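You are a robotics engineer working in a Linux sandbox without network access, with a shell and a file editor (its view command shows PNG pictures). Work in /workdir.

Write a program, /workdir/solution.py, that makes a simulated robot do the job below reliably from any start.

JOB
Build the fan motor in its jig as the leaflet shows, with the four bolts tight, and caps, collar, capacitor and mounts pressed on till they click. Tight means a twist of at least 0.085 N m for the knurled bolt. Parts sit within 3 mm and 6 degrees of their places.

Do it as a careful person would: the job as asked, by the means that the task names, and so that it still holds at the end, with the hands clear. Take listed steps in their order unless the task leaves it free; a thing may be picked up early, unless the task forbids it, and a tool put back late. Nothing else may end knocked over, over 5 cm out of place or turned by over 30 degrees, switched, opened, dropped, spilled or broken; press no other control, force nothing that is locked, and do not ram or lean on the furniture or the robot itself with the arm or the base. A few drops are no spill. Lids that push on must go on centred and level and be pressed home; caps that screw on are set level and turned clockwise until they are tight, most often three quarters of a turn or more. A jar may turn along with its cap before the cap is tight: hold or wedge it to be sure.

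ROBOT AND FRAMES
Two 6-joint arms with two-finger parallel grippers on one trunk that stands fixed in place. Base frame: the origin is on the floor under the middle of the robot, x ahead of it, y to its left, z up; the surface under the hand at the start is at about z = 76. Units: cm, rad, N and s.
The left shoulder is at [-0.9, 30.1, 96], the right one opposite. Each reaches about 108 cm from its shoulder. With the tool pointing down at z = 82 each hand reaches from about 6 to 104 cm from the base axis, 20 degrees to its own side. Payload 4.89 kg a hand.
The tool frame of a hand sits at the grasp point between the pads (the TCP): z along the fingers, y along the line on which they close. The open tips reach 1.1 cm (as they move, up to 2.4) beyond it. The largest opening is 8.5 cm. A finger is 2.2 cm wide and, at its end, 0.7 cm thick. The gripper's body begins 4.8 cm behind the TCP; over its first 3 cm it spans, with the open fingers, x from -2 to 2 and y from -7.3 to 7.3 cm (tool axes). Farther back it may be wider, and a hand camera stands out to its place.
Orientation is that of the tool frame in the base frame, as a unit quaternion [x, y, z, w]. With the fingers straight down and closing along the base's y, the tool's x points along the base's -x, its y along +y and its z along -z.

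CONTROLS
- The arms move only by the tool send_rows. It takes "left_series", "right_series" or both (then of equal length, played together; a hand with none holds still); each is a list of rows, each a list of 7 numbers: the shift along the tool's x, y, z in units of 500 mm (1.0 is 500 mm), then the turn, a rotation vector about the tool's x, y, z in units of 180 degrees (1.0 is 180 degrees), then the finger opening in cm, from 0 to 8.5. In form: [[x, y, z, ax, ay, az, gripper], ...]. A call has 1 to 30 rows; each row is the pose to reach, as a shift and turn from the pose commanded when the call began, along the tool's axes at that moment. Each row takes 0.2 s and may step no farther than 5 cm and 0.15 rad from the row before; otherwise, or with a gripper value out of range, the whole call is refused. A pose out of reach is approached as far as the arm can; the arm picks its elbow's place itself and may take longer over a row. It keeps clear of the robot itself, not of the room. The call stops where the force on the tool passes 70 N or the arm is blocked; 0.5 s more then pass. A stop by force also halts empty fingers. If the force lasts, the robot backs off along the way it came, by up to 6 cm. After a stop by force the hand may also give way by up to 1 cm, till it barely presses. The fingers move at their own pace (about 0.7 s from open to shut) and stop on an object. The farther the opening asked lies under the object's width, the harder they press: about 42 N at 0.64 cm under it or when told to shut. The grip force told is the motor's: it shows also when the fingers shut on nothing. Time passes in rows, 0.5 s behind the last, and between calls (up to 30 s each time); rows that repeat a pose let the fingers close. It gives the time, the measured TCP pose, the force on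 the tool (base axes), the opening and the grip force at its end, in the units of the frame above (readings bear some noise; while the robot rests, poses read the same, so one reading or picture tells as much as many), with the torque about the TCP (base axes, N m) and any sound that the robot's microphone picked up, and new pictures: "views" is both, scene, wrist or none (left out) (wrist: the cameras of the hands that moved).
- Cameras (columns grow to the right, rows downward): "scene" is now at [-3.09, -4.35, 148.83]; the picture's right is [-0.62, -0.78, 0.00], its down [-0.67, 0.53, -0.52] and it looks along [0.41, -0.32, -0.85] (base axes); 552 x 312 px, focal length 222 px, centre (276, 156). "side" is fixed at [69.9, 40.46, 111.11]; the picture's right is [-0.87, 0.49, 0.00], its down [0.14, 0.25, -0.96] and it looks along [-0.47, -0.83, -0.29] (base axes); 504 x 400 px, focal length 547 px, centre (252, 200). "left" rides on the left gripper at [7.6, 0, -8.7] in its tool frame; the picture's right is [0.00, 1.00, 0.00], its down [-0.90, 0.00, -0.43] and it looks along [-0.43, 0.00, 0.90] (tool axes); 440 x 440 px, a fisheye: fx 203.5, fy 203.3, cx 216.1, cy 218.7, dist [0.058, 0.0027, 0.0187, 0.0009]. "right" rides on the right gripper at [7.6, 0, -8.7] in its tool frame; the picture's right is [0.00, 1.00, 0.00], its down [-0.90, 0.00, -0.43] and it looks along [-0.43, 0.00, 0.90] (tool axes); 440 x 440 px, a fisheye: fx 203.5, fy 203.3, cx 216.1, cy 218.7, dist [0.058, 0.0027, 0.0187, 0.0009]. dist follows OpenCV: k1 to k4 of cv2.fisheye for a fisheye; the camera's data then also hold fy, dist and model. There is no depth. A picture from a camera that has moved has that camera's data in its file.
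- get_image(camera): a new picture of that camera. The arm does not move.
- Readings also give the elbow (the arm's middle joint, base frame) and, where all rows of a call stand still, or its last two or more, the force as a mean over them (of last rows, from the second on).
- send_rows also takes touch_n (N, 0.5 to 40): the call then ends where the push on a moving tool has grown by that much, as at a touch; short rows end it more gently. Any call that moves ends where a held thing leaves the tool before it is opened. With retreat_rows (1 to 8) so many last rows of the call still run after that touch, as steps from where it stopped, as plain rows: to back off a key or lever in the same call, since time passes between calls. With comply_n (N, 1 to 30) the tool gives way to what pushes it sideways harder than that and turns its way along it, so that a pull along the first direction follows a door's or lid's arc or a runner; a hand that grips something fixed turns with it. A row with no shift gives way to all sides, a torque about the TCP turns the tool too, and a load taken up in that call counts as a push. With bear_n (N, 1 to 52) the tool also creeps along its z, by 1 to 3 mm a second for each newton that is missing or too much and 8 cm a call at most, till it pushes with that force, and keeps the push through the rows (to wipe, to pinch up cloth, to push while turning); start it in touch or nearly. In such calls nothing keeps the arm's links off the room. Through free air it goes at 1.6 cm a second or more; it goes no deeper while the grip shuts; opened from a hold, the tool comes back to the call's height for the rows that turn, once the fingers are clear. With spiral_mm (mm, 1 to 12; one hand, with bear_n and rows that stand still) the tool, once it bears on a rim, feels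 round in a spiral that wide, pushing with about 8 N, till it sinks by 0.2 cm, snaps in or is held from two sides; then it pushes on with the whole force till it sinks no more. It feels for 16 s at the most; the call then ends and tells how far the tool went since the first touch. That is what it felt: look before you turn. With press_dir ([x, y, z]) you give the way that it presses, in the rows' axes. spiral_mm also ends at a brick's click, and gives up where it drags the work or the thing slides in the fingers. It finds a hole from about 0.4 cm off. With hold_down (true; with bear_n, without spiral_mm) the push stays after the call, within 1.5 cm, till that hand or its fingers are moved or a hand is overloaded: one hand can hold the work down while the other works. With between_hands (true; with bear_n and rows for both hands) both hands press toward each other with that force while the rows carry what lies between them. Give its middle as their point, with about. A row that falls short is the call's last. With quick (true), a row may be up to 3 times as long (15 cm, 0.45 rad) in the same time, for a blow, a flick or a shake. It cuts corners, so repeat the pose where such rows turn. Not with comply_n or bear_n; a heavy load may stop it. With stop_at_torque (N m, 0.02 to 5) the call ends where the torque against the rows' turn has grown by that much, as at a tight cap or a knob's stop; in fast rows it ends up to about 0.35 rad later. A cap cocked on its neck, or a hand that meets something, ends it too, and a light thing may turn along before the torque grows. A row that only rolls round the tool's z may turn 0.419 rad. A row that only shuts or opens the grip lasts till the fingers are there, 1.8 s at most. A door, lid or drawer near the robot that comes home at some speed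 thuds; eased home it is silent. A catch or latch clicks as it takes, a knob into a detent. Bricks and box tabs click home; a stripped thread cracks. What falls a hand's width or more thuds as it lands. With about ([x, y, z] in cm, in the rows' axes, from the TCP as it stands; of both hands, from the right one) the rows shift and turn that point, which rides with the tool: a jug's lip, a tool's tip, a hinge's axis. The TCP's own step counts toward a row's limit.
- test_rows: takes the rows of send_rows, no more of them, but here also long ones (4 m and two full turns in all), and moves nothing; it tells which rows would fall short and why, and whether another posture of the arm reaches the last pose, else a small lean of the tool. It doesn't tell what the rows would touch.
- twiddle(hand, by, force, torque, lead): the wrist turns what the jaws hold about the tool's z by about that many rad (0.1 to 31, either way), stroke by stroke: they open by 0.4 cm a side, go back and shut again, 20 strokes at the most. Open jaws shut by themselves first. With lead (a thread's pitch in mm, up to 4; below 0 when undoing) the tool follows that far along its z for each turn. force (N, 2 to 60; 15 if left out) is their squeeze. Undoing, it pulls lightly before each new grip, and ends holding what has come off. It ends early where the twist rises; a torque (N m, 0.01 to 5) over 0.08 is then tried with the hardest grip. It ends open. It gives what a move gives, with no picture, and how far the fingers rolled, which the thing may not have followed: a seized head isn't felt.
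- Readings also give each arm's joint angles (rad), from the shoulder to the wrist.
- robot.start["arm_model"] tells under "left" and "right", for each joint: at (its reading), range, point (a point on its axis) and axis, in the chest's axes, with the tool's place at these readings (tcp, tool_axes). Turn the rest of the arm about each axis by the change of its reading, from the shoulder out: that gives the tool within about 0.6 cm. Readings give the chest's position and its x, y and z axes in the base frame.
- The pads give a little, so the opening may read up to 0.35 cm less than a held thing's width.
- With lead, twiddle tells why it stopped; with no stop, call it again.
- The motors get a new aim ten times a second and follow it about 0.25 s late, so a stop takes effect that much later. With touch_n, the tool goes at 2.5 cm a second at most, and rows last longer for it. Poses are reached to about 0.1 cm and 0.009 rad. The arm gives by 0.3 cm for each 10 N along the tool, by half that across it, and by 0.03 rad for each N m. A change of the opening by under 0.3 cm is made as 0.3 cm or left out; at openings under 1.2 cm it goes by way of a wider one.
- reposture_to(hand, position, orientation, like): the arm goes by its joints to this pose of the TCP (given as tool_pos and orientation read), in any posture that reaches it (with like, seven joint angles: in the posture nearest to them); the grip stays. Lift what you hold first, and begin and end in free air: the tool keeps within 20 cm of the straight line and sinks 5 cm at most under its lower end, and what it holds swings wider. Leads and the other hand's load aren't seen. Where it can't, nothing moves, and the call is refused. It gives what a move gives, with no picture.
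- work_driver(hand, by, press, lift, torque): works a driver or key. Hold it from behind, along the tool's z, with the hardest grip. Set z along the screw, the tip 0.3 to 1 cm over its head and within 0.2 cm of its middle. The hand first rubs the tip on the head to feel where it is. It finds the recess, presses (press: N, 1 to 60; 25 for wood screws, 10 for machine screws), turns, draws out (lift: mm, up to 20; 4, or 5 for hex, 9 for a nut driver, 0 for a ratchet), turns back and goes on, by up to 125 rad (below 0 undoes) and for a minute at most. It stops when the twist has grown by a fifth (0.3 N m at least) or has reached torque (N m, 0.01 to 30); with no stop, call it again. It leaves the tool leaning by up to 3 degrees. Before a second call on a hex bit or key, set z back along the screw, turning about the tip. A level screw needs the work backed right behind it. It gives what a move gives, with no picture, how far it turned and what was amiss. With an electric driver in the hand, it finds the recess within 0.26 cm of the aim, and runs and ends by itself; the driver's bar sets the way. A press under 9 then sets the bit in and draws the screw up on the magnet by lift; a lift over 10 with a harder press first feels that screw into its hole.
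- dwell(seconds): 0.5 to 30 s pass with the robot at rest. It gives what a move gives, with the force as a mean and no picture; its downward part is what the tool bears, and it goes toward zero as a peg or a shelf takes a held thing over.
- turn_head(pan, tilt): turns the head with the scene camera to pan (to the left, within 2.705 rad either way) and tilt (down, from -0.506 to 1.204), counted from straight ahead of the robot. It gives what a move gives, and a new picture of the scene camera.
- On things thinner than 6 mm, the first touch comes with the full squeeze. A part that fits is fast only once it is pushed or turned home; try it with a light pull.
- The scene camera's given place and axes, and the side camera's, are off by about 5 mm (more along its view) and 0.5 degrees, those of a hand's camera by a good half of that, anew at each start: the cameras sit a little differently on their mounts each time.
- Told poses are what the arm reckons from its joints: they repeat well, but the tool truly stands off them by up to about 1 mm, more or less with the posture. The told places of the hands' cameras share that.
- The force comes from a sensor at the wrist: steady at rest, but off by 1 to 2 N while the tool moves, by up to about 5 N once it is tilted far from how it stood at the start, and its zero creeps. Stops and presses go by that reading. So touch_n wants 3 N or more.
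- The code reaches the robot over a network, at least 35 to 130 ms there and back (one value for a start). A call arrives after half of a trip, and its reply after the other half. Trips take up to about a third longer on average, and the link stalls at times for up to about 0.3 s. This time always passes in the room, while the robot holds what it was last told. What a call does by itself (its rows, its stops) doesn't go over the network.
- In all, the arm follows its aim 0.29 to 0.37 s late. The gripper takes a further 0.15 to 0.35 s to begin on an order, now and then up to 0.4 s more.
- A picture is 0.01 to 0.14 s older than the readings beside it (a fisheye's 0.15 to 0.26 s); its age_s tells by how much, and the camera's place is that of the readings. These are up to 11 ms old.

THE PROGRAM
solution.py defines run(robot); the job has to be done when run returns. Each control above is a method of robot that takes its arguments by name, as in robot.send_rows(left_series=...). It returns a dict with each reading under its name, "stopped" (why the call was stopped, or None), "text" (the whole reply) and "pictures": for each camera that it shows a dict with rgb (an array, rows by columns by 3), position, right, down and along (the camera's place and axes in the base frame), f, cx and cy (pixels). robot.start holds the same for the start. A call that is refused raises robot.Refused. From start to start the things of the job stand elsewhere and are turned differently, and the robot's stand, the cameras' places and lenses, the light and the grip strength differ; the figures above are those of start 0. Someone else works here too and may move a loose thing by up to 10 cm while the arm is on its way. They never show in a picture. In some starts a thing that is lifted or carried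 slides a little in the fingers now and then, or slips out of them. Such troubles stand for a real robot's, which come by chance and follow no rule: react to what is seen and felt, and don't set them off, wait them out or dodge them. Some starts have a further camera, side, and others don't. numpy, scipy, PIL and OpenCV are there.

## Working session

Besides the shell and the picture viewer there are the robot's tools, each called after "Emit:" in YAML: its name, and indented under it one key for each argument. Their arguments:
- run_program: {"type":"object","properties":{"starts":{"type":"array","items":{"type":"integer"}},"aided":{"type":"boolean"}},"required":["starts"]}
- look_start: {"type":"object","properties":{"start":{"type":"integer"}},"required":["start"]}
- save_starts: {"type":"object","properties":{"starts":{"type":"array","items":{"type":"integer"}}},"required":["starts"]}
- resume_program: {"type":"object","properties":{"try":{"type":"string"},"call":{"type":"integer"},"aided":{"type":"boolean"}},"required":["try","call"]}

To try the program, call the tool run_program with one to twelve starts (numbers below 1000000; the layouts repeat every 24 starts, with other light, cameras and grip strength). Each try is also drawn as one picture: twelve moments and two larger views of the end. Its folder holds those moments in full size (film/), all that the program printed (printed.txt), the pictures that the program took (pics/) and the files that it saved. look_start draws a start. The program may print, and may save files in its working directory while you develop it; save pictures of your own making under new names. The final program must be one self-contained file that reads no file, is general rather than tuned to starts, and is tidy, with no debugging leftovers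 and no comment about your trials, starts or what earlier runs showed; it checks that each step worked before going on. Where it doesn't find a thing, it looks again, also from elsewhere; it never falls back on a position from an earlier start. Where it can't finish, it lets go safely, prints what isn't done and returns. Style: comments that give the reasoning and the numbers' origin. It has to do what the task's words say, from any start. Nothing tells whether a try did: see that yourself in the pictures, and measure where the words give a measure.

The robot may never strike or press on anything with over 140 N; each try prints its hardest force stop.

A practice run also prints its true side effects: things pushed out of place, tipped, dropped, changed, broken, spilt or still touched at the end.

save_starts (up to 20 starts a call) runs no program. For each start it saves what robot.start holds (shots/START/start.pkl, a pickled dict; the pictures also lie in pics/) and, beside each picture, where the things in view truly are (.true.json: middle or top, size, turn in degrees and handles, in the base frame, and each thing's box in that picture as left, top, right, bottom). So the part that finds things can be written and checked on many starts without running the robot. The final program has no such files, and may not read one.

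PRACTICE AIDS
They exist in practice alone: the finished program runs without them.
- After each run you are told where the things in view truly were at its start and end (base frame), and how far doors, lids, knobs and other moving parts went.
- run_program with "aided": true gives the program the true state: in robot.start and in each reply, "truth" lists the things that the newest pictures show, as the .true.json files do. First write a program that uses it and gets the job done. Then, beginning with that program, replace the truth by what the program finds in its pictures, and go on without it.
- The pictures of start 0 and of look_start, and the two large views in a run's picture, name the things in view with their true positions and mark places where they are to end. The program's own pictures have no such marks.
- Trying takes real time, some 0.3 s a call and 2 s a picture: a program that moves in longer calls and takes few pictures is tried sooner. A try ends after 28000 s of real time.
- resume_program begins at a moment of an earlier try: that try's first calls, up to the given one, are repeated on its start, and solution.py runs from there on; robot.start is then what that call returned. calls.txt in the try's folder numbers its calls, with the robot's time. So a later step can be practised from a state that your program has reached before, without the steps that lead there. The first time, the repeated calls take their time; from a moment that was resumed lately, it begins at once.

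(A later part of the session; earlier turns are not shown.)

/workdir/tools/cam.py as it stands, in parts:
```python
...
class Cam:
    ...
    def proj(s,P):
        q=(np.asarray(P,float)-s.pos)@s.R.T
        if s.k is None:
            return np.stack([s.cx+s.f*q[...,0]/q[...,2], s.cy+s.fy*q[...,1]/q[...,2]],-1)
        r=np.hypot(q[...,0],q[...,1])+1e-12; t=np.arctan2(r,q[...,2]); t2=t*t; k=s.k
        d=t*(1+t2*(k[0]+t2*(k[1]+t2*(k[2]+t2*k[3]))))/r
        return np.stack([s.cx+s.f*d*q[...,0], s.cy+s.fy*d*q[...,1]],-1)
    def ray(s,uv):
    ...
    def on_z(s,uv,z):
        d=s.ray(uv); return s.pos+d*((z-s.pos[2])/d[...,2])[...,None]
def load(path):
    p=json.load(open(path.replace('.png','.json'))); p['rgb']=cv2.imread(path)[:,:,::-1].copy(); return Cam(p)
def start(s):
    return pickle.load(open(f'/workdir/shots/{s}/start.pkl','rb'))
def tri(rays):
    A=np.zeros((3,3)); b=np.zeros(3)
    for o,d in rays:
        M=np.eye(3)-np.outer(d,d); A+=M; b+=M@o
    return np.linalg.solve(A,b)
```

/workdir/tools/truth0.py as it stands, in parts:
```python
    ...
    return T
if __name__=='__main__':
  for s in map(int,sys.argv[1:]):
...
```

```bash
cd /workdir; ls -R runs/005_start14; sed -e "s/'truth': \[.*\]}\]//" runs/005_start14/printed.txt | cut -c1-2200 | grep -v '^\[{'; cat runs/005_start14/calls.txt; df -h . 
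```

```text
runs/005_start14:
calls.txt
film
film.png
pics
printed.txt
solution.py

runs/005_start14/film:
00_0s.png
01_0s.png
02_0s.png
03_0s.png
04_0s.png
05_0s.png
06_3s.png
07_3s.png
08_3s.png
09_3s.png
10_3s.png
11_3s.png

runs/005_start14/pics:
000_left.json
000_left.png
000_right.json
000_right.png
000_scene.json
000_scene.png
000_side.json
000_side.png
002_right.json
002_right.png
/workdir/runs/005_start14 2 3.13.15 (main, Aug  5 2026, 12:25:43) [GCC 15.3.0]
{'stopped': None, 'text': "time: 1.2\nleft_tool_pos: [61.15, 28.58, 104.56]\nleft_orientation: [-0.003, 1.0, -0.002, -0.001]\nleft_force: [-0.1, 0.0, -0.2]\nleft_ft_torque: [0.0, -0.01, 0.0]\nleft_grip_width: 8.52\nleft_gripper_force: 0.2\nleft_joint angles: [-0.002, 0.168, 0.0, 1.639, 1.803, 1.567, 0.003]\nleft_elbow: [13.1, 41.3, 137.9]\nright_tool_pos: [52.09, -20.76, 103.63]\nright_orientation: [0.0, 1.0, 0.0, 0.0]\nright_force: [-0.4, -0.2, 0.1]\nright_ft_torque: [0.04, -0.06, -0.01]\nright_grip_width: 8.52\nright_gripper_force: 0.1\nright_joint angles: [0.164, 0.028, 0.0, 1.817, 1.847, 1.571, 0.166]\nright_elbow: [7.08, -41.11, 138.5]\nright joints allow a turn about the tool's z of: [2.793, -3.142]\nchest position: [-0.0, 0.0, 95.99]\nchest axes: [[1.0, 0.0, 0.0], [0.0, 1.0, 0.0], [0.0, 0.0, 1.0]]", 'time': 1.2, 'left_tool_pos': [61.15, 28.58, 104.56], 'left_orientation': [-0.003, 1.0, -0.002, -0.001], 'left_force': [-0.1, 0.0, -0.2], 'left_ft_torque': [0.0, -0.01, 0.0], 'left_grip_width': 8.52, 'left_gripper_force': 0.2, 'left_joint angles': [-0.002, 0.168, 0.0, 1.639, 1.803, 1.567, 0.003], 'left_elbow': [13.1, 41.3, 137.9], 'right_tool_pos': [52.09, -20.76, 103.63], 'right_orientation': [0.0, 1.0, 0.0, 0.0], 'right_force': [-0.4, -0.2, 0.1], 'right_ft_torque': [0.04, -0.06, -0.01], 'right_grip_width':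 8.52, 'right_gripper_force': 0.1, 'right_joint angles': [0.164, 0.028, 0.0, 1.817, 1.847, 1.571, 0.166], 'right_elbow': [7.08, -41.11, 138.5], "right joints allow a turn about the tool's z of": [2.793, -3.142], 'chest position': [-0.0, 0.0, 95.99], 'chest axes': [[1.0, 0.0, 0.0], [0.0, 1.0, 0.0], [0.0, 0.0, 1.0]], , 'pictures': {}}
{'stopped': None, 'text': 'taken', 'taken': '', }
{'stopped': None, 'text': 'right hand would fall short: row 2 (row 2: joint 3 at its end (1 is at the shoulder); short by 20.2 cm and 0.0 rad; no clear posture reaches the last pose from here)', 'right hand would fall short': 'row 2 (row 2: joint 3 at its end (1 is at the shoulder); short by 20.2 cm and 0.0 rad; no clear posture reaches the last pose from here)', , 'pictures': {}}
{'stopped': None, 'text': 'time: 2.9\nleft_tool_pos: [61.15, 28.58, 104.56]\nleft_orientation: [-0.003, 1.0, -0.002, -0.001]\nleft_force: [0.1, 0.4, 0.1]\nleft_mean force: [0.02, -0.01, 0.01]\nleft_ft_torque: [-0.06, 0.02, 0.01]\nleft_grip_width: 8.52\nleft_gripper_force: 0.0\nleft_joint angles: [-0.002, 0.168, 0.0, 1.639, 1.803, 1.567, 0.003]\nleft_elbow: [13.1, 41.3, 137.9]\nright_tool_pos: [52.09, -20.76, 103.64]\nright_orientation: [0.0, 1.0, 0.0, 0.0]\nright_force: [-0.4, 0.2, 0.1]\nright_mean force: [-0.42, -0.16, 0.27]\nright_ft_torque: [-0.02, -0.05, -0.01]\nright_grip_width: 8.52\nright_gripper_force: 0.0\nright_joint angles: [0.164, 0.028, 0.0, 1.817, 1.847, 1.571, 0.166]\nright_elbow: [7.08, -41.11, 138.5]\nchest position: [-0.0, 0.0, 95.99]\nchest axes: [[1.0, 0.0, 0.0], [0.0, 1.0, 0.0], [0.0, 0.0, 1.0]]', 'time': 2.9, 'left_tool_pos': [61.15, 28.58, 104.56], 'left_orientation': [-0.003, 1.0, -0.002, -0.001], 'left_force': [0.1, 0.4, 0.1], 'left_mean force': [0.02, -0.01, 0.01], 'left_ft_torque': [-0.06,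 0.02, 0.01], 'left_grip_width': 8.52, 'left_gripper_force': 0.0, 'left_joint angles': [-0.002, 0.168, 0.0, 1.639, 1.803, 1.567, 0.003], 'left_elbow': [13.1, 41.3, 137.9], 'right_tool_pos': [52.09, -20.76, 103.64], 'right_orientation': [0.0, 1.0, 0.0, 0.0], 'right_force': [-0.4, 0.2, 0.1], 'right_mean force': [-0.42, -0.16, 0.27], 'right_ft_torque': [-0.02, -0.05, -0.01], 'right_grip_width': 8.52, 'right_gripper_force': 0.0, 'right_joint angles': [0.164, 0.028, 0.0, 1.817, 1.847, 1.571, 0.166], 'right_elbow': [7.08, -41.11, 138.5], 'chest position': [-0.0, 0.0, 95.99], 'chest axes': [[1.0, 0.0, 0.0], [0.0, 1.0, 0.0], [0.0, 0.0, 1.0]], , 'pictures': {}}
1 1.2 s send_rows
2 1.4 s get_image
3 1.7 s test_rows
4 2.9 s dwell
Filesystem      Size  Used Avail Use% Mounted on
/dev/vda        252G  1.5G   80G   2% /
```

View /workdir/runs/005_start14/film.png

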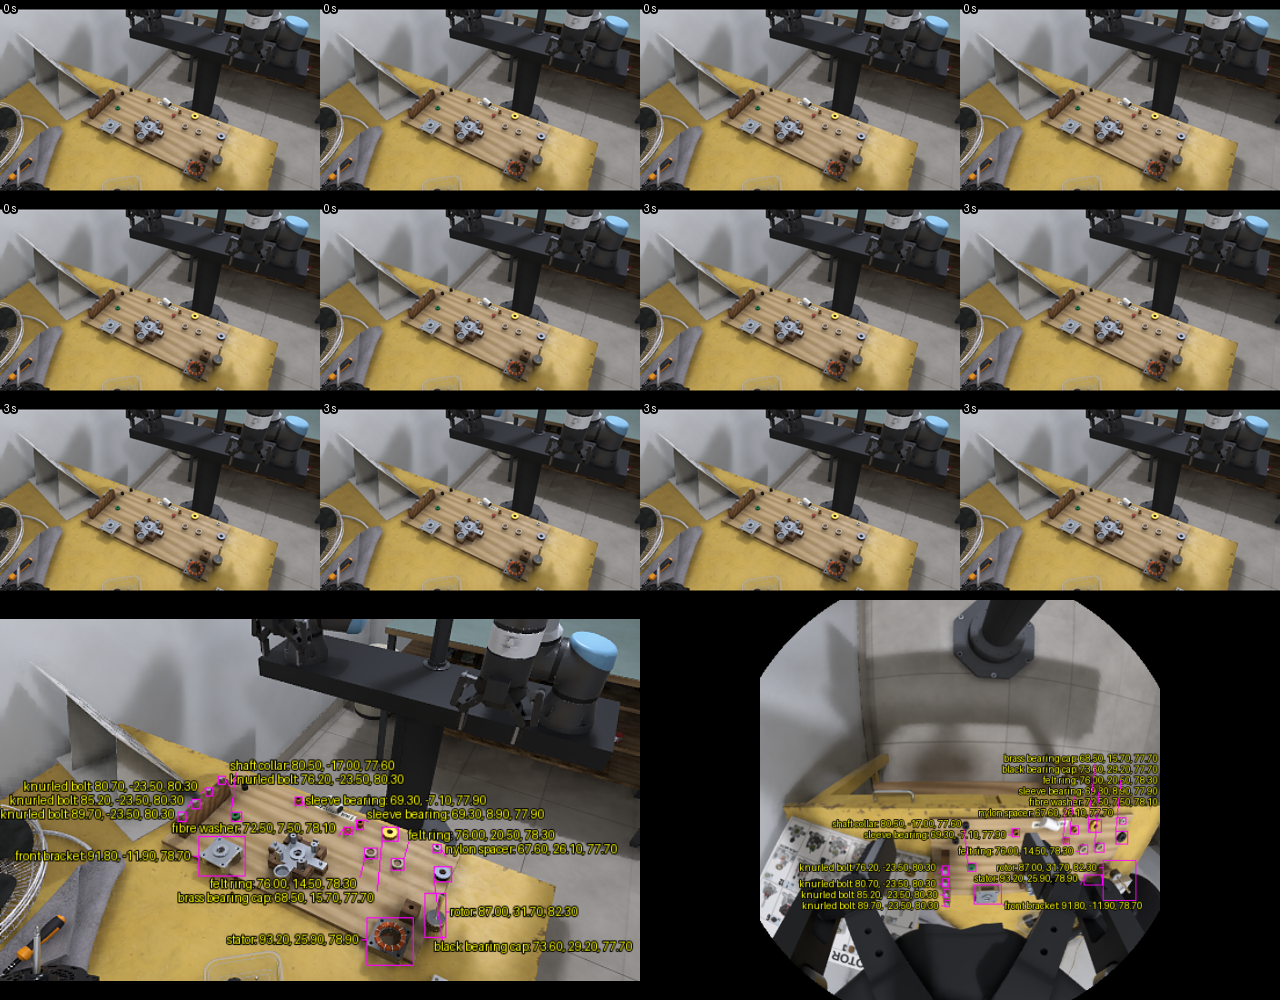

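```bash
cd /workdir; python3 - <<'E'
import sys; sys.path.insert(0,'tools')
from cam import *
a=Cam(start(12)['pictures']['scene']); b=Cam(start(22)['pictures']['scene'])
c,s=np.cos(np.pi/4),np.sin(np.pi/4)
def tb(P):
    q=P-[93,-11,0]; return np.round([c*q[0]+s*q[1],-s*q[0]+c*q[1],q[2]],1)
for u in [(327,207.5),(490,311)]: print(tb(a.on_z(u,76)))
print(tb(tri([(a.pos,a.ray((376.5,95))),(b.pos,b.ray((673-552,1070-936)))])))
r=Cam(start(0)['pictures']['right'])
for u in [(260,210),(73,184)]: print(r.on_z(u,76)-[43,-63.5,0])
o=np.array([c*(a.pos[0]-93)+s*(a.pos[1]+11),-s*(a.pos[0]-93)+c*(a.pos[1]+11),a.pos[2]]); d=a.ray((376.5,95)); d=np.array([c*d[0]+s*d[1],-s*d[0]+c*d[1],d[2]])
print(tri([(o,d),(r.pos-[43,-63.5,0],r.ray((262,375)))]))
E
cat > tools/mot.py <<'E'
import numpy as np, math
from scipy.spatial.transform import Rotation as Rot
from cam import *
def down(yaw=0.,pitch=0.,roll=0.):
    return Rot.from_euler('z',yaw).as_matrix()@np.diag([-1.,1,-1])@Rot.from_euler('y',pitch).as_matrix()@Rot.from_euler('x',roll).as_matrix()
CP=np.array([7.6,0,-8.7]); CA=np.array([-0.43,0,0.903])
class Arm:
    def __init__(s,robot,h):
        s.r=robot; s.h=h; s.last=robot.start
        if h+'_tool_pos' not in s.last: s.last=robot.dwell(seconds=0.5)
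        s.p,s.R=s.meas(); s.g=min(8.5,s.last[h+'_grip_width'])
    def meas(s):
        return np.array(s.last[s.h+'_tool_pos']),Rot.from_quat(s.last[s.h+'_orientation']).as_matrix()
    def go(s,p=None,R=None,g=None,step=4.,hold=0,**kw):
        p=s.p if p is None else np.array(p,float); R=s.R if R is None else R
        if g is not None: s.g=g
        while True:
            d=s.R.T@(p-s.p); w=Rot.from_matrix(s.R.T@R).as_rotvec()
            n=max(1,math.ceil(np.linalg.norm(d)/step),math.ceil(np.linalg.norm(w)/0.14))
            m=min(n,30-hold)
            rows=[[*(d*i/n/50),*(w*i/n/np.pi),s.g] for i in range(1,m+1)]
            rows+=rows[-1:]*hold
            s.last=s.r.send_rows(**{s.h+'_series':[[float(x) for x in r] for r in rows]},**kw)
            if s.last['stopped']:
                print('stopped',s.last['stopped']); s.p,s.R=s.meas(); return s.last
            s.p=s.p+s.R@d*m/n; s.R=s.R@Rot.from_rotvec(w*m/n).as_matrix()
            if m==n: return s.last
    def err(s):
        p,R=s.meas(); return (p-s.p).round(2),Rot.from_matrix(R@s.R.T).as_rotvec().round(3)
    def pic(s):
        return Cam(s.r.get_image(camera=s.h)['pictures'][s.h])
    def look(s,P,R,dist,ang=0.):
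        a=np.arctan2(CA[0],CA[2])+ang
        v=np.array([np.sin(a),0,np.cos(a)])
        s.go(np.array(P)-R@(CP+v*dist),R,hold=2); print(s.err()); return s.pic()
E
```

```text
[-2.4 -4.  76. ]
[-14.7 -43.5  76. ]
[ 11.5  -9.6 102.9]
[-3.15991436 -5.03580352 76.        ]
[ -9.9527444  -47.47527168  76.        ]
[ 11.06723173  -8.20186028 102.93385129]
```

```bash
cd /workdir; cat > solution.py <<'E'
import sys; sys.path.insert(0,'/workdir/tools')
from mot import *
def run(robot):
    A=Arm(robot,'right'); O=np.array([83,-23.5,0])
    J=O+[3,24,80]
    for yaw in (0,1.57,-1.57):
        A.go([J[0]-3,J[1],95],down(yaw))
        A.look(J,down(yaw),12.5,0.44)
        A.go([J[0],J[1],84],down(yaw),hold=2); print(A.err()); A.pic()
    A.go([75,0,100],down(0),hold=2); A.pic()
    BL=O+[-3,-4.5,76]; u=np.array([-0.17,-0.985,0]); v=np.array([0.46,-0.08,0.884]); n=np.cross(u,v)
    A.go([62,-35,100],down(0))
    R=down(-0.17,-(np.arccos(n[2])+0.3))
    print(R[:,2],n)
    A.go([66,-35,105],R)
    for j,hh in enumerate((22,13.5,6.5)):
        for i in (range(6) if j%2==0 else range(5,-1,-1)):
            A.look(BL+u*(3.8+7*i)+v*hh,R,11 if j<2 else 14,0.444+0.3)
E
```

```text
(no output)
```

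Emit:
run_program:
  starts: [14]

```text
start 14: the program ran to its end; ended at 66 s after 55 calls; force stops 0; side effects: none; picture: runs/006_start14/film.png
truly, at the start (base frame, cm): sleeve bearing middle [69.3, -7.1, 77.9], turned -39.0 degrees; felt ring middle [76.0, 14.5, 78.3], turned -90.0 degrees; stator middle [93.2, 25.9, 78.9], turned 91.0 degrees; rotor middle [87.0, 31.7, 82.3], turned 85.0 degrees; nylon spacer middle [67.6, 26.1, 77.7], turned -110.0 degrees; fibre washer middle [72.5, 7.5, 78.1], turned -90.0 degrees; front bracket middle [91.8, -11.9, 78.7], turned -92.0 degrees; sleeve bearing middle [69.3, 8.9, 77.9], turned 149.0 degrees; felt ring middle [76.0, 20.5, 78.3], turned -90.0 degrees; black bearing cap middle [73.6, 29.2, 77.7], turned -13.0 degrees; knurled bolt middle [76.2, -23.5, 80.3], turned -90.0 degrees; knurled bolt middle [80.7, -23.5, 80.3], turned -90.0 degrees; knurled bolt middle [85.2, -23.5, 80.3], turned -90.0 degrees; knurled bolt middle [89.7, -23.5, 80.3], turned -90.0 degrees; brass bearing cap middle [68.5, 15.7, 77.7], turned 31.0 degrees; shaft collar middle [80.5, -17.0, 77.6], turned -15.0 degrees
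truly, at the end (base frame, cm): sleeve bearing middle [69.3, -7.1, 77.9], turned -39.0 degrees; felt ring middle [76.0, 14.5, 78.3], turned -90.0 degrees; stator middle [93.2, 25.9, 78.9], turned 91.0 degrees; rotor middle [87.0, 31.7, 82.3], turned 85.0 degrees; nylon spacer middle [67.6, 26.1, 77.7], turned -110.0 degrees; fibre washer middle [72.5, 7.5, 78.1], turned -90.0 degrees; front bracket middle [91.8, -11.9, 78.7], turned -92.0 degrees; sleeve bearing middle [69.3, 8.9, 77.9], turned 149.0 degrees; felt ring middle [76.0, 20.5, 78.3], turned -90.0 degrees; black bearing cap middle [73.6, 29.2, 77.7], turned -13.0 degrees; knurled bolt middle [76.2, -23.5, 80.3], turned -90.0 degrees; knurled bolt middle [80.7, -23.5, 80.3], turned -90.0 degrees; knurled bolt middle [85.2, -23.5, 80.3], turned -90.0 degrees; knurled bolt middle [89.7, -23.5, 80.3], turned -90.0 degrees; brass bearing cap middle [68.5, 15.7, 77.7], turned 31.0 degrees; shaft collar middle [80.5, -17.0, 77.6], turned -15.0 degrees
(array([-7.93, -0.02,  8.32]), array([ 0.002, -0.004,  0.   ]))
(array([-7.9 , -0.03,  8.27]), array([ 0.002, -0.004, -0.002]))
(array([-7.94, -0.  ,  8.28]), array([ 0.004, -0.004, -0.005]))
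(array([-7.92, -0.05,  8.26]), array([ 0.004, -0.004, -0.005]))
(array([-7.93, -0.11,  8.26]), array([ 0.   , -0.003,  0.002]))
(array([-7.95, -0.01,  8.25]), array([ 0.   , -0.003,  0.002]))
[ 0.96866608 -0.16627814 -0.18449283] [-0.87074  0.15028  0.4667 ]
(array([-8.05, -0.1 ,  8.23]), array([ 0.004, -0.005, -0.001]))
(array([-8.08, -0.07,  8.22]), array([ 0.003, -0.005, -0.004]))
(array([-8.03, -0.08,  8.2 ]), array([ 0.004, -0.005, -0.001]))
(array([-8.07, -0.08,  8.18]), array([ 0.004, -0.005, -0.001]))
(array([-8.05, -0.11,  8.16]), array([ 0.004, -0.005, -0.001]))
stopped stopped in row 3 (right hand): the arm was blocked (forearm on something outside); the commanded pose is now the measured one
(array([0., 0., 0.]), array([0., 0., 0.]))
stopped stopped in row 2 (right hand): the arm was blocked (forearm on something outside); the commanded pose is now the measured one
(array([0., 0., 0.]), array([0., 0., 0.]))
(array([-0.08,  0.06,  0.07]), array([-0.006,  0.004, -0.004]))
(array([-0.05,  0.07,  0.03]), array([-0.001,  0.004, -0.   ]))
(array([0.03, 0.08, 0.03]), array([-0.001,  0.004, -0.   ]))
(array([-0.03,  0.04, -0.01]), array([-0.001,  0.004, -0.   ]))
(array([-0.  ,  0.06, -0.03]), array([-0.001,  0.004, -0.   ]))
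(array([-0.04,  0.04, -0.01]), array([-0.001,  0.004, -0.   ]))
(array([-0.04,  0.04,  0.03]), array([-0.001,  0.004, -0.   ]))
(array([-0.07,  0.03,  0.04]), array([-0.001,  0.004, -0.   ]))
(array([-0.03,  0.06,  0.02]), array([-0.001,  0.004, -0.   ]))
(array([-0.06,  0.  ,  0.01]), array([-0.001,  0.004, -0.   ]))
stopped stopped in row 4 (right hand): the arm was blocked (forearm on something outside); the commanded pose is now the measured one
(array([0., 0., 0.]), array([0., 0., 0.]))
```

```bash
cd /workdir; cat > tools/mont.py <<'E'
import sys,cv2,numpy as np,glob
def mont(ims,n,out='/workdir/tmp/m.png'):
    h=max(i.shape[0] for i in ims); w=max(i.shape[1] for i in ims)
    ims=[cv2.copyMakeBorder(i,0,h-i.shape[0],0,w-i.shape[1],0) for i in ims]
    while len(ims)%n: ims.append(np.zeros_like(ims[0]))
    cv2.imwrite(out,np.vstack([np.hstack(ims[i:i+n]) for i in range(0,len(ims),n)]))
if __name__=='__main__':
    n=int(sys.argv[1]); sc=float(sys.argv[2]); crop=None; fs=sys.argv[3:]
    if ',' in fs[0] and not fs[0].endswith('png'): crop=list(map(int,fs[0].split(','))); fs=fs[1:]
    ims=[]
    for f in fs:
        im=cv2.imread(f)
        if crop: im=im[crop[1]:crop[3],crop[0]:crop[2]]
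        im=cv2.resize(im,None,fx=sc,fy=sc,interpolation=cv2.INTER_CUBIC if sc>1 else cv2.INTER_AREA)
        cv2.putText(im,f.split('/')[-1][:-4],(3,14),0,0.45,(0,255,255),1); ims.append(im)
    mont(ims,n)
E
python3 tools/mont.py 6 0.55 $(ls runs/006_start14/pics/*right.png | tail -n +2 | head -24)
```

```text
(no output)
```

View /workdir/tmp/m.png

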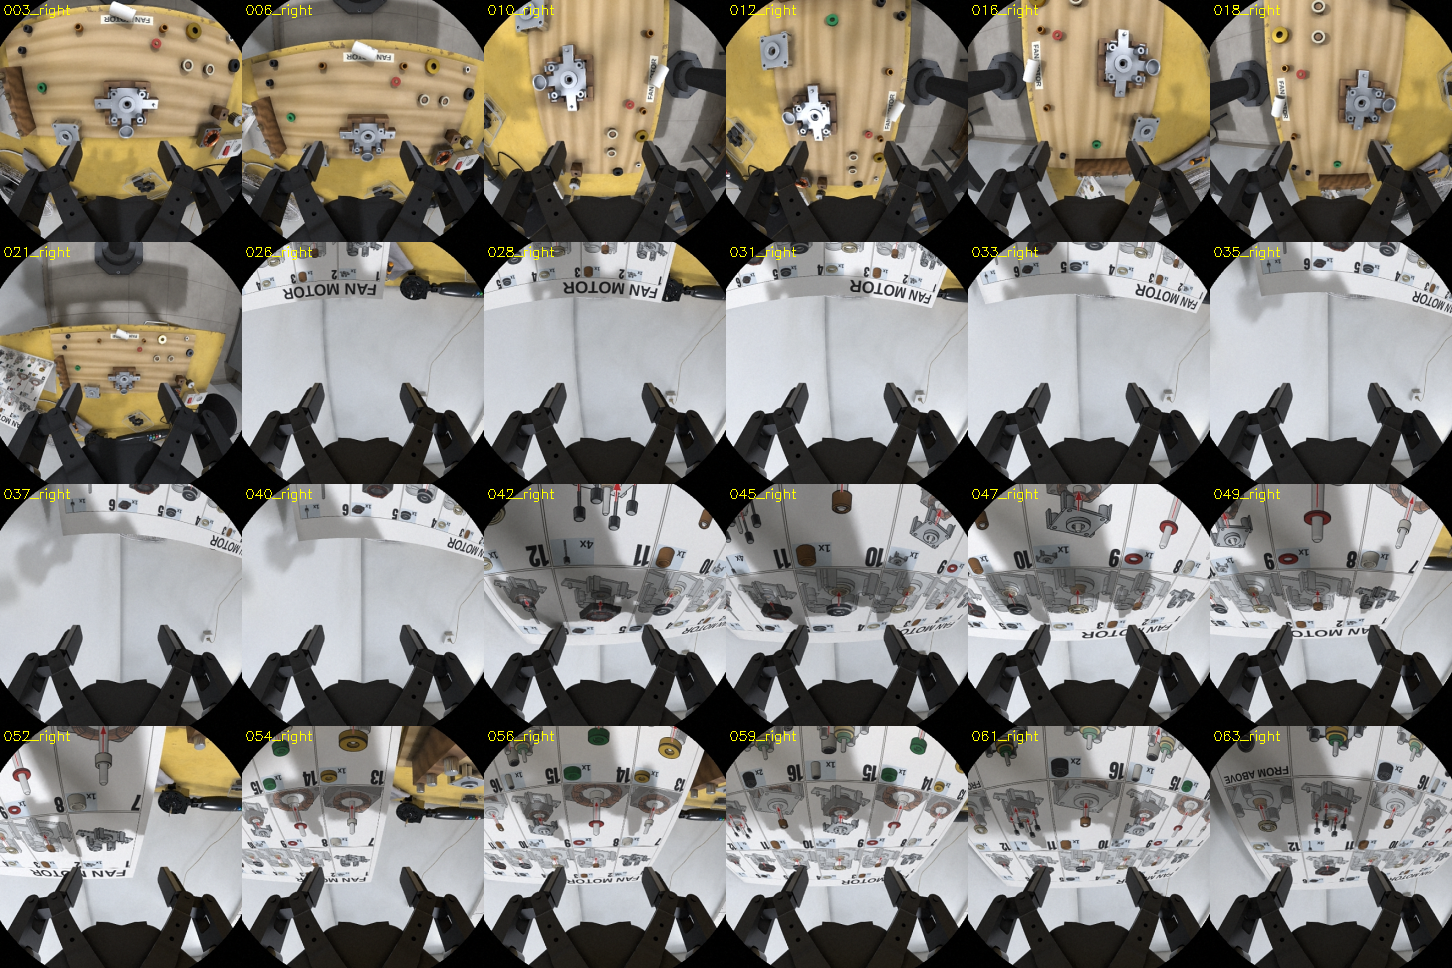

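```bash
cd /workdir; python3 - <<'E'
import sys; sys.path.insert(0,'tools')
from cam import *
from scipy.spatial.transform import Rotation as Rot
np.set_printoptions(precision=3,suppress=True,linewidth=200)
def fk(m,q):
    pts=np.array(m['point']+[m['tcp']]); ax=np.array(m['axis']+m['tool_axes'])
    for i in range(7):
        R=Rot.from_rotvec(ax[i]*(q[i]-m['at'][i])).as_matrix()
        pts[i+1:]=(pts[i+1:]-pts[i])@R.T+pts[i]; ax[i+1:]=ax[i+1:]@R.T
    return pts,ax
for s in (0,5,14):
  for h in ('left','right'):
    m=start(s)['arm_model'][h]
    p,a=fk(m,[0,0,0,np.pi/2,np.pi/2,np.pi/2,0]); print(s,h,p.round(2).tolist()); 
    if s==0: print(a.round(3).tolist())
E
python3 tools/mont.py 2 2 runs/006_start14/pics/0{03,10}_right.png; python3 - <<'E'
import cv2
print(cv2.imread('/workdir/runs/006_start14/film/'+sorted(__import__('os').listdir('/workdir/runs/006_start14/film'))[7]).shape)
E
```

```text
0 left [[6.0, 42.0, 0.0], [6.0, 28.2, 0.0], [6.0, 28.2, 0.0], [6.0, 41.3, 42.51], [45.19, 41.29, 42.51], [45.2, 28.6, 42.51], [55.2, 28.59, 32.51], [55.2, 28.6, 18.3]]
[[0.0, 0.0, -1.0], [-0.0, 1.0, 0.0], [0.0, 0.0, 0.0], [-0.0, 1.0, 0.0], [0.0, -1.0, -0.0], [1.0, 0.0, 0.0], [-0.0, -0.0, 1.0], [-1.0, 0.0, -0.0], [0.0, 1.0, 0.0], [0.0, 0.0, -1.0]]
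0 right [[6.0, -42.0, 0.0], [6.0, -28.2, 0.0], [6.0, -28.2, 0.0], [6.0, -41.3, 42.5], [45.2, -41.3, 42.5], [45.2, -28.6, 42.5], [55.21, -28.6, 32.5], [55.21, -28.59, 18.29]]
[[0.0, 0.0, 1.0], [-0.0, 1.0, 0.0], [0.0, 0.0, 0.0], [-0.0, 1.0, 0.0], [0.0, -1.0, 0.0], [-1.0, -0.0, -0.0], [0.0, -0.0, -1.0], [-1.0, 0.0, -0.0], [0.0, 1.0, -0.0], [0.0, -0.0, -1.0]]
5 left [[6.0, 42.0, 0.0], [6.0, 28.2, 0.0], [6.0, 28.2, 0.0], [6.0, 41.3, 42.5], [45.2, 41.3, 42.5], [45.2, 28.6, 42.5], [55.21, 28.6, 32.5], [55.2, 28.6, 18.3]]
5 right [[6.0, -42.0, 0.0], [6.0, -28.2, 0.0], [6.0, -28.2, 0.0], [6.0, -41.3, 42.5], [45.19, -41.3, 42.5], [45.2, -28.6, 42.5], [55.2, -28.6, 32.5], [55.2, -28.6, 18.29]]
14 left [[6.0, 42.0, 0.0], [6.0, 28.2, 0.0], [6.0, 28.2, 0.0], [6.0, 41.3, 42.5], [45.2, 41.3, 42.5], [45.2, 28.6, 42.5], [55.2, 28.6, 32.5], [55.2, 28.6, 18.3]]
14 right [[6.0, -42.0, 0.0], [6.0, -28.2, 0.0], [6.0, -28.2, 0.0], [6.0, -41.3, 42.5], [45.2, -41.3, 42.5], [45.2, -28.6, 42.5], [55.2, -28.61, 32.49], [55.2, -28.6, 18.29]]
(400, 640, 3)
```

View /workdir/tmp/m.png

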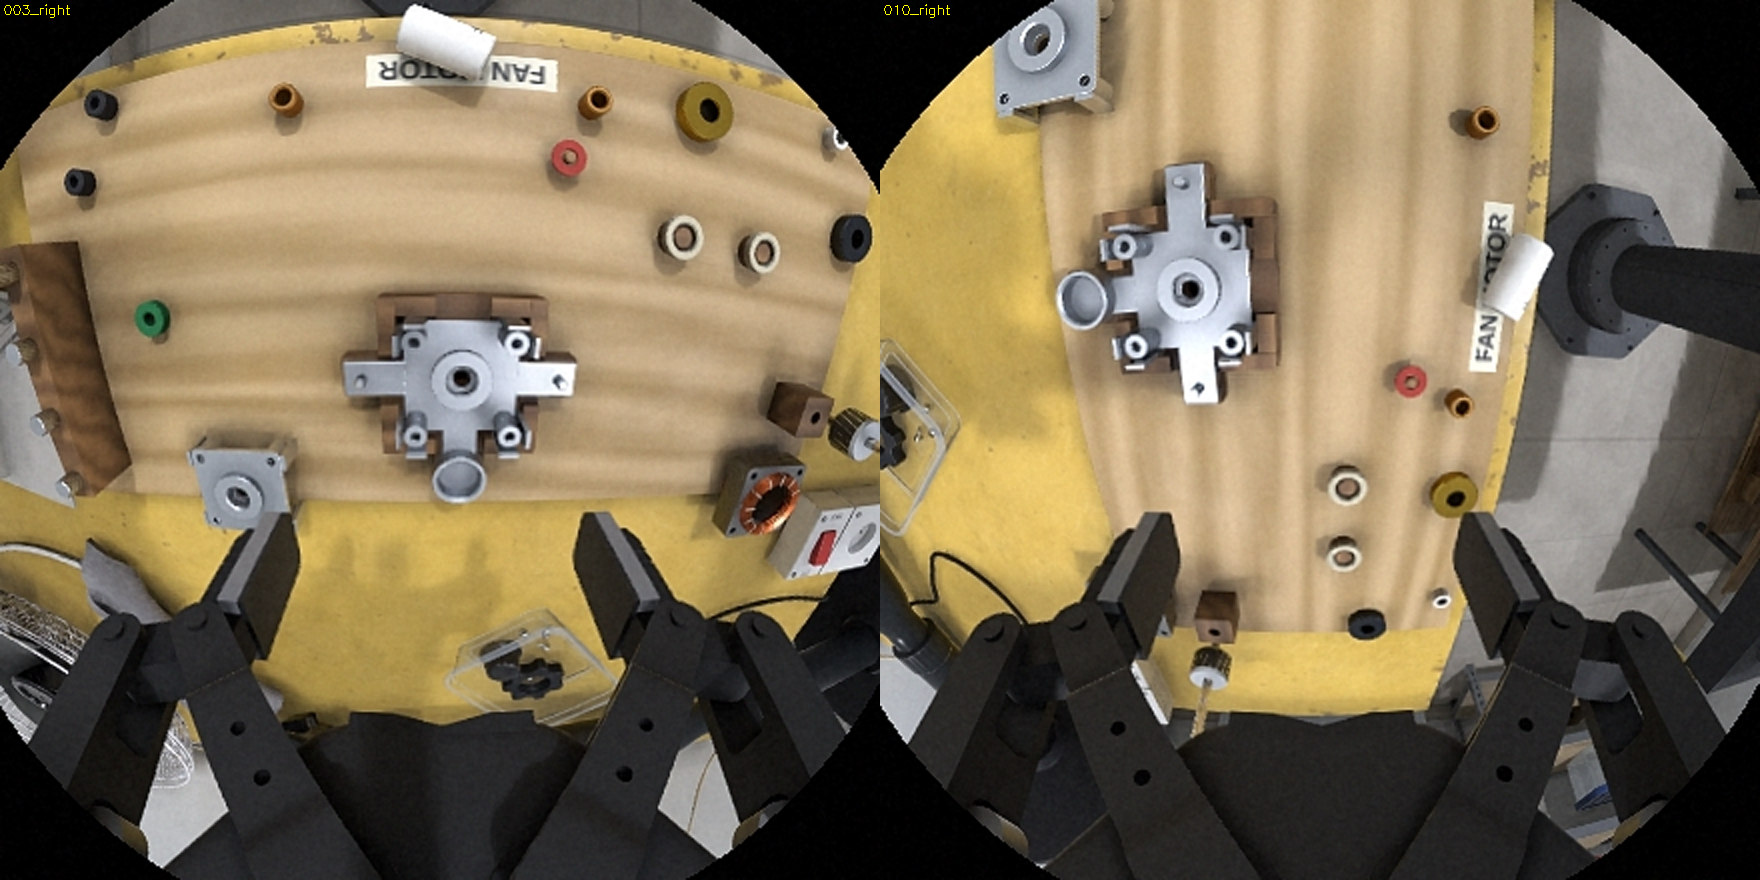

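View /workdir/runs/006_start14/film.png

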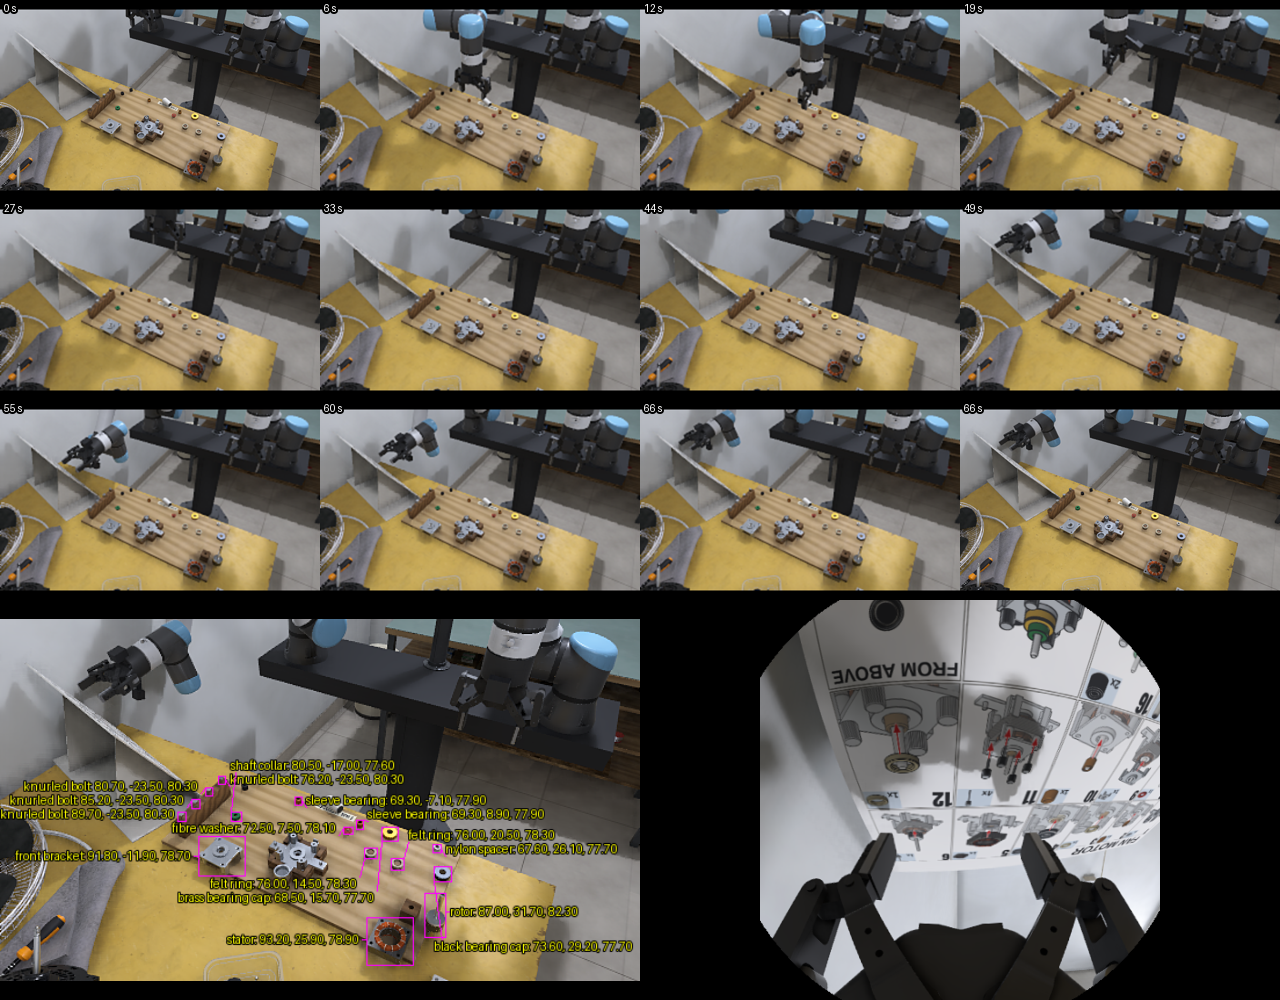

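```bash
cd /workdir; cat >> tools/mot.py <<'E'
def ik(h,p,R):
    sg=1. if h=='right' else -1.
    M=np.diag([1,sg,1.]); R=M@R@M; W=M@np.asarray(p,float)-24.2*R[:,2]-[6,-42,96]
    r=np.hypot(W[0],W[1]); q1=np.arctan2(W[1],W[0])-np.arcsin(13.4/r); x=np.sqrt(r*r-13.4**2)
    Q=Rot.from_euler('z',-q1).as_matrix()@R@np.diag([-1.,1,-1])
    phi,a,b=Rot.from_matrix(Q).as_euler('YXZ')
    x-=10*np.cos(phi); z=W[2]+10*np.sin(phi); L=np.hypot(x,z)
    c=(L*L-42.5**2-39.2**2)/(2*42.5*39.2)
    if abs(c)>1: return None
    q4=np.arccos(c); q2=np.arctan2(x,z)-np.arctan2(39.2*np.sin(q4),42.5+39.2*c)
    return np.array([q1,q2,0,q4,q2+q4-phi,np.pi/2-a,-b])
E
python3 - <<'E'
import sys; sys.path.insert(0,'tools')
from mot import *
for s in (0,1):
  d=start(s)
  for h in('left','right'): print(ik(h,d[h+'_tool_pos'],Rot.from_quat(d[h+'_orientation']).as_matrix()).round(3),d[h+'_joint angles'])
# leaflet plane from matches
ps=[load(f'runs/006_start14/pics/0{n}_right.png') for n in (45,47,56,59,61)]
sift=cv2.SIFT_create(); P=[]
for a,b in zip(ps,ps[1:]):
    m=np.zeros((440,440),np.uint8); m[:240]=255
    ka,da=sift.detectAndCompute(a.rgb,m); kb,db=sift.detectAndCompute(b.rgb,m)
    for x,y in cv2.BFMatcher().knnMatch(da,db,k=2):
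        if x.distance<0.7*y.distance:
            u,v=ka[x.queryIdx].pt,kb[x.trainIdx].pt; X=tri([(a.pos,a.ray(u)),(b.pos,b.ray(v))])
            if np.linalg.norm(a.proj(X)-u)<1 and np.linalg.norm(X-a.pos)<25: P.append(X)
P=np.array(P); best=None
for _ in range(500):
    q=P[np.random.choice(len(P),3,replace=False)]; n=np.cross(q[1]-q[0],q[2]-q[0]); n/=np.linalg.norm(n)+1e-9
    if np.linalg.norm(n)<.5: continue
    i=abs((P-q[0])@n)<0.2
    if best is None or i.sum()>best.sum(): best=i
Q=P[best]; print(len(P),len(Q),Q.mean(0),np.linalg.svd(Q-Q.mean(0))[2][2])
E
```

```text
[0.526 0.401 0.    1.255 1.656 1.571 0.526] [0.525, 0.4, 0.0, 1.255, 1.656, 1.571, 0.527]
[-1.283 -0.172  0.     1.91   1.737  1.571 -1.283] [-1.283, -0.173, 0.0, 1.909, 1.737, 1.571, -1.283]
[-0.272  0.199  0.     1.42   1.619  1.571 -0.272] [-0.272, 0.199, 0.0, 1.421, 1.62, 1.571, -0.272]
[0.174 0.141 0.    1.717 1.859 1.571 0.174] [0.175, 0.141, 0.0, 1.716, 1.857, 1.571, 0.175]
182 181 [ 79.54355122 -46.97733323  87.75029204] [ 0.83342399 -0.2240496  -0.5051794 ]
```

```bash
cd /workdir; cat > solution.py <<'E'
import sys; sys.path.insert(0,'/workdir/tools')
from mot import *
def run(robot):
    A=Arm(robot,'right')
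    if A.p[1]>-50:
        C=np.array([79.54,-46.98,87.75]); u=np.array([-0.259,-0.966,0]); n=np.array([-0.836,0.224,0.5]); v=np.cross(n,u)
        R=down(-0.26,-1.25)
        A.go([62,-35,103],R)
        for j,hh in enumerate((8,0,-6)):
            for i in (range(4) if j%2==0 else range(3,-1,-1)):
                Ri=down(-0.26-(0.45 if i==3 else 0),-1.25)
                A.look(C+u*(-13+11*i)+v*hh,Ri,15,0.35)
        return
    J=np.array([46.,-38.5,80])
    A.go([40,-55,112],down(0))
    A.go([46,-38.5,98],down(0),hold=2); A.pic()
    for yaw in (0,0.8,1.57,2.4,3.1):
        A.go([J[0],J[1],98],down(-yaw),hold=2); A.pic()
        A.go([J[0],J[1],85.5],down(-yaw),hold=2); print(A.err()); A.pic()
        if yaw in (0,1.57):
            A.look(J,down(-yaw,-0.7),10,0.444+0.7)
        A.go([J[0],J[1],88],down(-yaw))
        if yaw<3: A.look(J,down(-yaw,-0.9),16,0.4)
        A.go([J[0],J[1],98],down(-yaw))
    A.go([J[0],J[1],98],down(-1.5))
    A.go([J[0],J[1],98],down(0))
    for P in ([51.1,-49.8,79],[37.3,-31,78],[27.4,-50.5,78],[36,-22,78],[32.5,-32.5,78],[32,-14,78]):
        P=np.array(P,float)
        A.go([P[0],P[1],96],down(0))
        A.go(P+[1,0,3.5],down(0),hold=2); A.pic()
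        A.go(P+[2,0,7],down(0,-0.7),hold=2); A.pic()
        A.go([P[0],P[1],96],down(0))
    A.go([48.5,-4.5,96],down(0))
    A.go([49.5,-4.5,83],down(0),hold=2); A.pic()
    A.go([48.5,-4.5,86],down(0,-0.7),hold=2); A.pic()
    A.go([48.5,-4.5,99],down(0))
    A.go([44,-22.9,99],down(0,-1.2))
    A.go([47,-22.9,92],down(0,-1.3),hold=2); A.pic()
E
```

```text
(no output)
```

Emit:
run_program:
  starts: [14,0]

```text
start 14: the program ran to its end; ended at 28 s after 25 calls; force stops 0; side effects: none; picture: runs/007_start14/film.png
truly, at the start (base frame, cm): sleeve bearing middle [69.3, -7.1, 77.9], turned -39.0 degrees; felt ring middle [76.0, 14.5, 78.3], turned -90.0 degrees; stator middle [93.2, 25.9, 78.9], turned 91.0 degrees; rotor middle [87.0, 31.7, 82.3], turned 85.0 degrees; nylon spacer middle [67.6, 26.1, 77.7], turned -110.0 degrees; fibre washer middle [72.5, 7.5, 78.1], turned -90.0 degrees; front bracket middle [91.8, -11.9, 78.7], turned -92.0 degrees; sleeve bearing middle [69.3, 8.9, 77.9], turned 149.0 degrees; felt ring middle [76.0, 20.5, 78.3], turned -90.0 degrees; black bearing cap middle [73.6, 29.2, 77.7], turned -13.0 degrees; knurled bolt middle [76.2, -23.5, 80.3], turned -90.0 degrees; knurled bolt middle [80.7, -23.5, 80.3], turned -90.0 degrees; knurled bolt middle [85.2, -23.5, 80.3], turned -90.0 degrees; knurled bolt middle [89.7, -23.5, 80.3], turned -90.0 degrees; brass bearing cap middle [68.5, 15.7, 77.7], turned 31.0 degrees; shaft collar middle [80.5, -17.0, 77.6], turned -15.0 degrees
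truly, at the end (base frame, cm): sleeve bearing middle [69.3, -7.1, 77.9], turned -39.0 degrees; felt ring middle [76.0, 14.5, 78.3], turned -90.0 degrees; stator middle [93.2, 25.9, 78.9], turned 91.0 degrees; rotor middle [87.0, 31.7, 82.3], turned 85.0 degrees; nylon spacer middle [67.6, 26.1, 77.7], turned -110.0 degrees; fibre washer middle [72.5, 7.5, 78.1], turned -90.0 degrees; front bracket middle [91.8, -11.9, 78.7], turned -92.0 degrees; sleeve bearing middle [69.3, 8.9, 77.9], turned 149.0 degrees; felt ring middle [76.0, 20.5, 78.3], turned -90.0 degrees; black bearing cap middle [73.6, 29.2, 77.7], turned -13.0 degrees; knurled bolt middle [76.2, -23.5, 80.3], turned -90.0 degrees; knurled bolt middle [80.7, -23.5, 80.3], turned -90.0 degrees; knurled bolt middle [85.2, -23.5, 80.3], turned -90.0 degrees; knurled bolt middle [89.7, -23.5, 80.3], turned -90.0 degrees; brass bearing cap middle [68.5, 15.7, 77.7], turned 31.0 degrees; shaft collar middle [80.5, -17.0, 77.6], turned -15.0 degrees
(array([0.01, 0.03, 0.01]), array([-0.003, -0.001,  0.003]))
(array([-0.  , -0.01, -0.03]), array([-0.003, -0.001,  0.003]))
(array([-0.03,  0.01, -0.03]), array([-0.003, -0.001,  0.003]))
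(array([-0.07,  0.02, -0.01]), array([ 0.002, -0.   , -0.002]))
(array([-0.04,  0.02, -0.01]), array([ 0.   , -0.001,  0.   ]))
(array([-0.12,  0.04,  0.02]), array([-0.   , -0.004, -0.004]))
(array([-0.07,  0.07,  0.04]), array([-0.   , -0.004, -0.004]))
(array([-0.04,  0.04,  0.  ]), array([-0.   , -0.004, -0.004]))
(array([-0.04,  0.06,  0.03]), array([ 0.   , -0.004, -0.002]))
(array([-0.06,  0.04,  0.04]), array([ 0.   , -0.004, -0.002]))
(array([-0.01,  0.03,  0.01]), array([ 0.   , -0.004, -0.002]))
(array([-0.08,  0.08, -0.  ]), array([ 0.   , -0.001,  0.   ]))

start 0: the program ran to its end; ended at 119 s after 92 calls; force stops 0; side effects: none; picture: runs/007_start0/film.png
truly, at the start (base frame, cm): sleeve bearing middle [24.9, -24.0, 76.7], turned 131.0 degrees; felt ring middle [36.0, -25.5, 78.3], turned -90.0 degrees; stator middle [48.5, -4.5, 77.7], turned 5.0 degrees; rotor middle [49.0, -22.9, 83.5], turned -90.0 degrees; nylon spacer middle [36.6, -15.3, 77.7], turned -151.0 degrees; fibre washer middle [32.5, -32.5, 78.1], turned -90.0 degrees; front bracket middle [51.1, -49.8, 78.7], turned -158.0 degrees; sleeve bearing middle [27.1, -11.9, 77.9], turned -159.0 degrees; felt ring middle [36.0, -19.5, 78.3], turned -90.0 degrees; black bearing cap middle [37.3, -31.0, 77.7], turned -162.0 degrees; knurled bolt middle [36.2, -63.5, 80.3], turned -90.0 degrees; knurled bolt middle [40.7, -63.5, 80.3], turned -90.0 degrees; knurled bolt middle [45.2, -63.5, 80.3], turned -90.0 degrees; knurled bolt middle [49.7, -63.5, 80.3], turned -90.0 degrees; brass bearing cap middle [27.4, -50.5, 77.7], turned -109.0 degrees; shaft collar middle [43.2, -25.0, 77.6], turned -137.0 degrees
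truly, at the end (base frame, cm): sleeve bearing middle [24.9, -24.0, 76.7], turned 131.0 degrees; felt ring middle [36.0, -25.5, 78.3], turned -90.0 degrees; stator middle [48.5, -4.5, 77.7], turned 5.0 degrees; rotor middle [49.0, -22.9, 83.5], turned -90.0 degrees; nylon spacer middle [36.6, -15.3, 77.7], turned -151.0 degrees; fibre washer middle [32.5, -32.5, 78.1], turned -90.0 degrees; front bracket middle [51.1, -49.8, 78.7], turned -158.0 degrees; sleeve bearing middle [27.1, -11.9, 77.9], turned -159.0 degrees; felt ring middle [36.0, -19.5, 78.3], turned -90.0 degrees; black bearing cap middle [37.3, -31.0, 77.7], turned -162.0 degrees; knurled bolt middle [36.2, -63.5, 80.3], turned -90.0 degrees; knurled bolt middle [40.7, -63.5, 80.3], turned -90.0 degrees; knurled bolt middle [45.2, -63.5, 80.3], turned -90.0 degrees; knurled bolt middle [49.7, -63.5, 80.3], turned -90.0 degrees; brass bearing cap middle [27.4, -50.5, 77.7], turned -109.0 degrees; shaft collar middle [43.2, -25.0, 77.6], turned -137.0 degrees
(array([0.  , 0.09, 0.01]), array([0., 0., 0.]))
(array([ 0.02,  0.02, -0.01]), array([-0.002,  0.002, -0.001]))
(array([ 0.41,  0.01, -0.59]), array([ 0.001,  0.286, -0.002]))
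(array([-0.92,  0.02, -0.81]), array([-0.001,  0.292,  0.   ]))
(array([ 0.44,  0.01, -0.73]), array([ 0.001,  0.291, -0.001]))
(array([-0.9 ,  0.02, -0.83]), array([-0.   ,  0.292,  0.003]))
(array([-0.06,  0.  , -0.94]), array([ 0.004,  0.291, -0.003]))
(array([ 0.32,  0.07, -1.05]), array([-0.002,  0.286,  0.003]))
(array([-0.91,  0.03, -0.84]), array([-0.002,  0.292, -0.001]))
(array([ 0.38,  0.01, -1.3 ]), array([-0.004,  0.286, -0.002]))
(array([-0.89,  0.05, -0.85]), array([-0.002,  0.287,  0.003]))
```

```bash
cd /workdir; python3 - <<'E'
import sys,glob; sys.path.insert(0,'tools')
from cam import *
C=np.array([79.54,-46.98,87.75]); u=np.array([-0.259,-0.966,0]); n=np.array([-0.836,0.224,0.5]); v=np.cross(n,u)
a,b=np.meshgrid(np.arange(-20,26,0.024),np.arange(15,-14,-0.024))
P=C+a[...,None]*u+b[...,None]*v
out=np.zeros(a.shape+(3,),np.uint8); best=np.full(a.shape,1e9)
for f in sorted(glob.glob('runs/007_start14/pics/*right.png'))[1:]:
    c=load(f); uv=c.proj(P).astype(np.float32); d=np.linalg.norm(P-c.pos,axis=2)
    ok=(uv[...,1]>2)&(uv[...,0]>2)&(uv[...,0]<437)&((uv[...,1]<250)|((abs(uv[...,0]-216)<60)&(uv[...,1]<345)))&(np.hypot(uv[...,0]-216,uv[...,1]-218)<240)&(d<best)
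    im=cv2.remap(c.rgb,uv[...,0],uv[...,1],cv2.INTER_CUBIC); out[ok]=im[ok]; best[ok]=d[ok]
cv2.imwrite('tmp/leaflet.png',out[:,:,::-1])
E
python3 tools/mont.py 7 0.55 $(ls runs/007_start0/pics/*right.png | tail -n +2)
```

```text
(no output)
```

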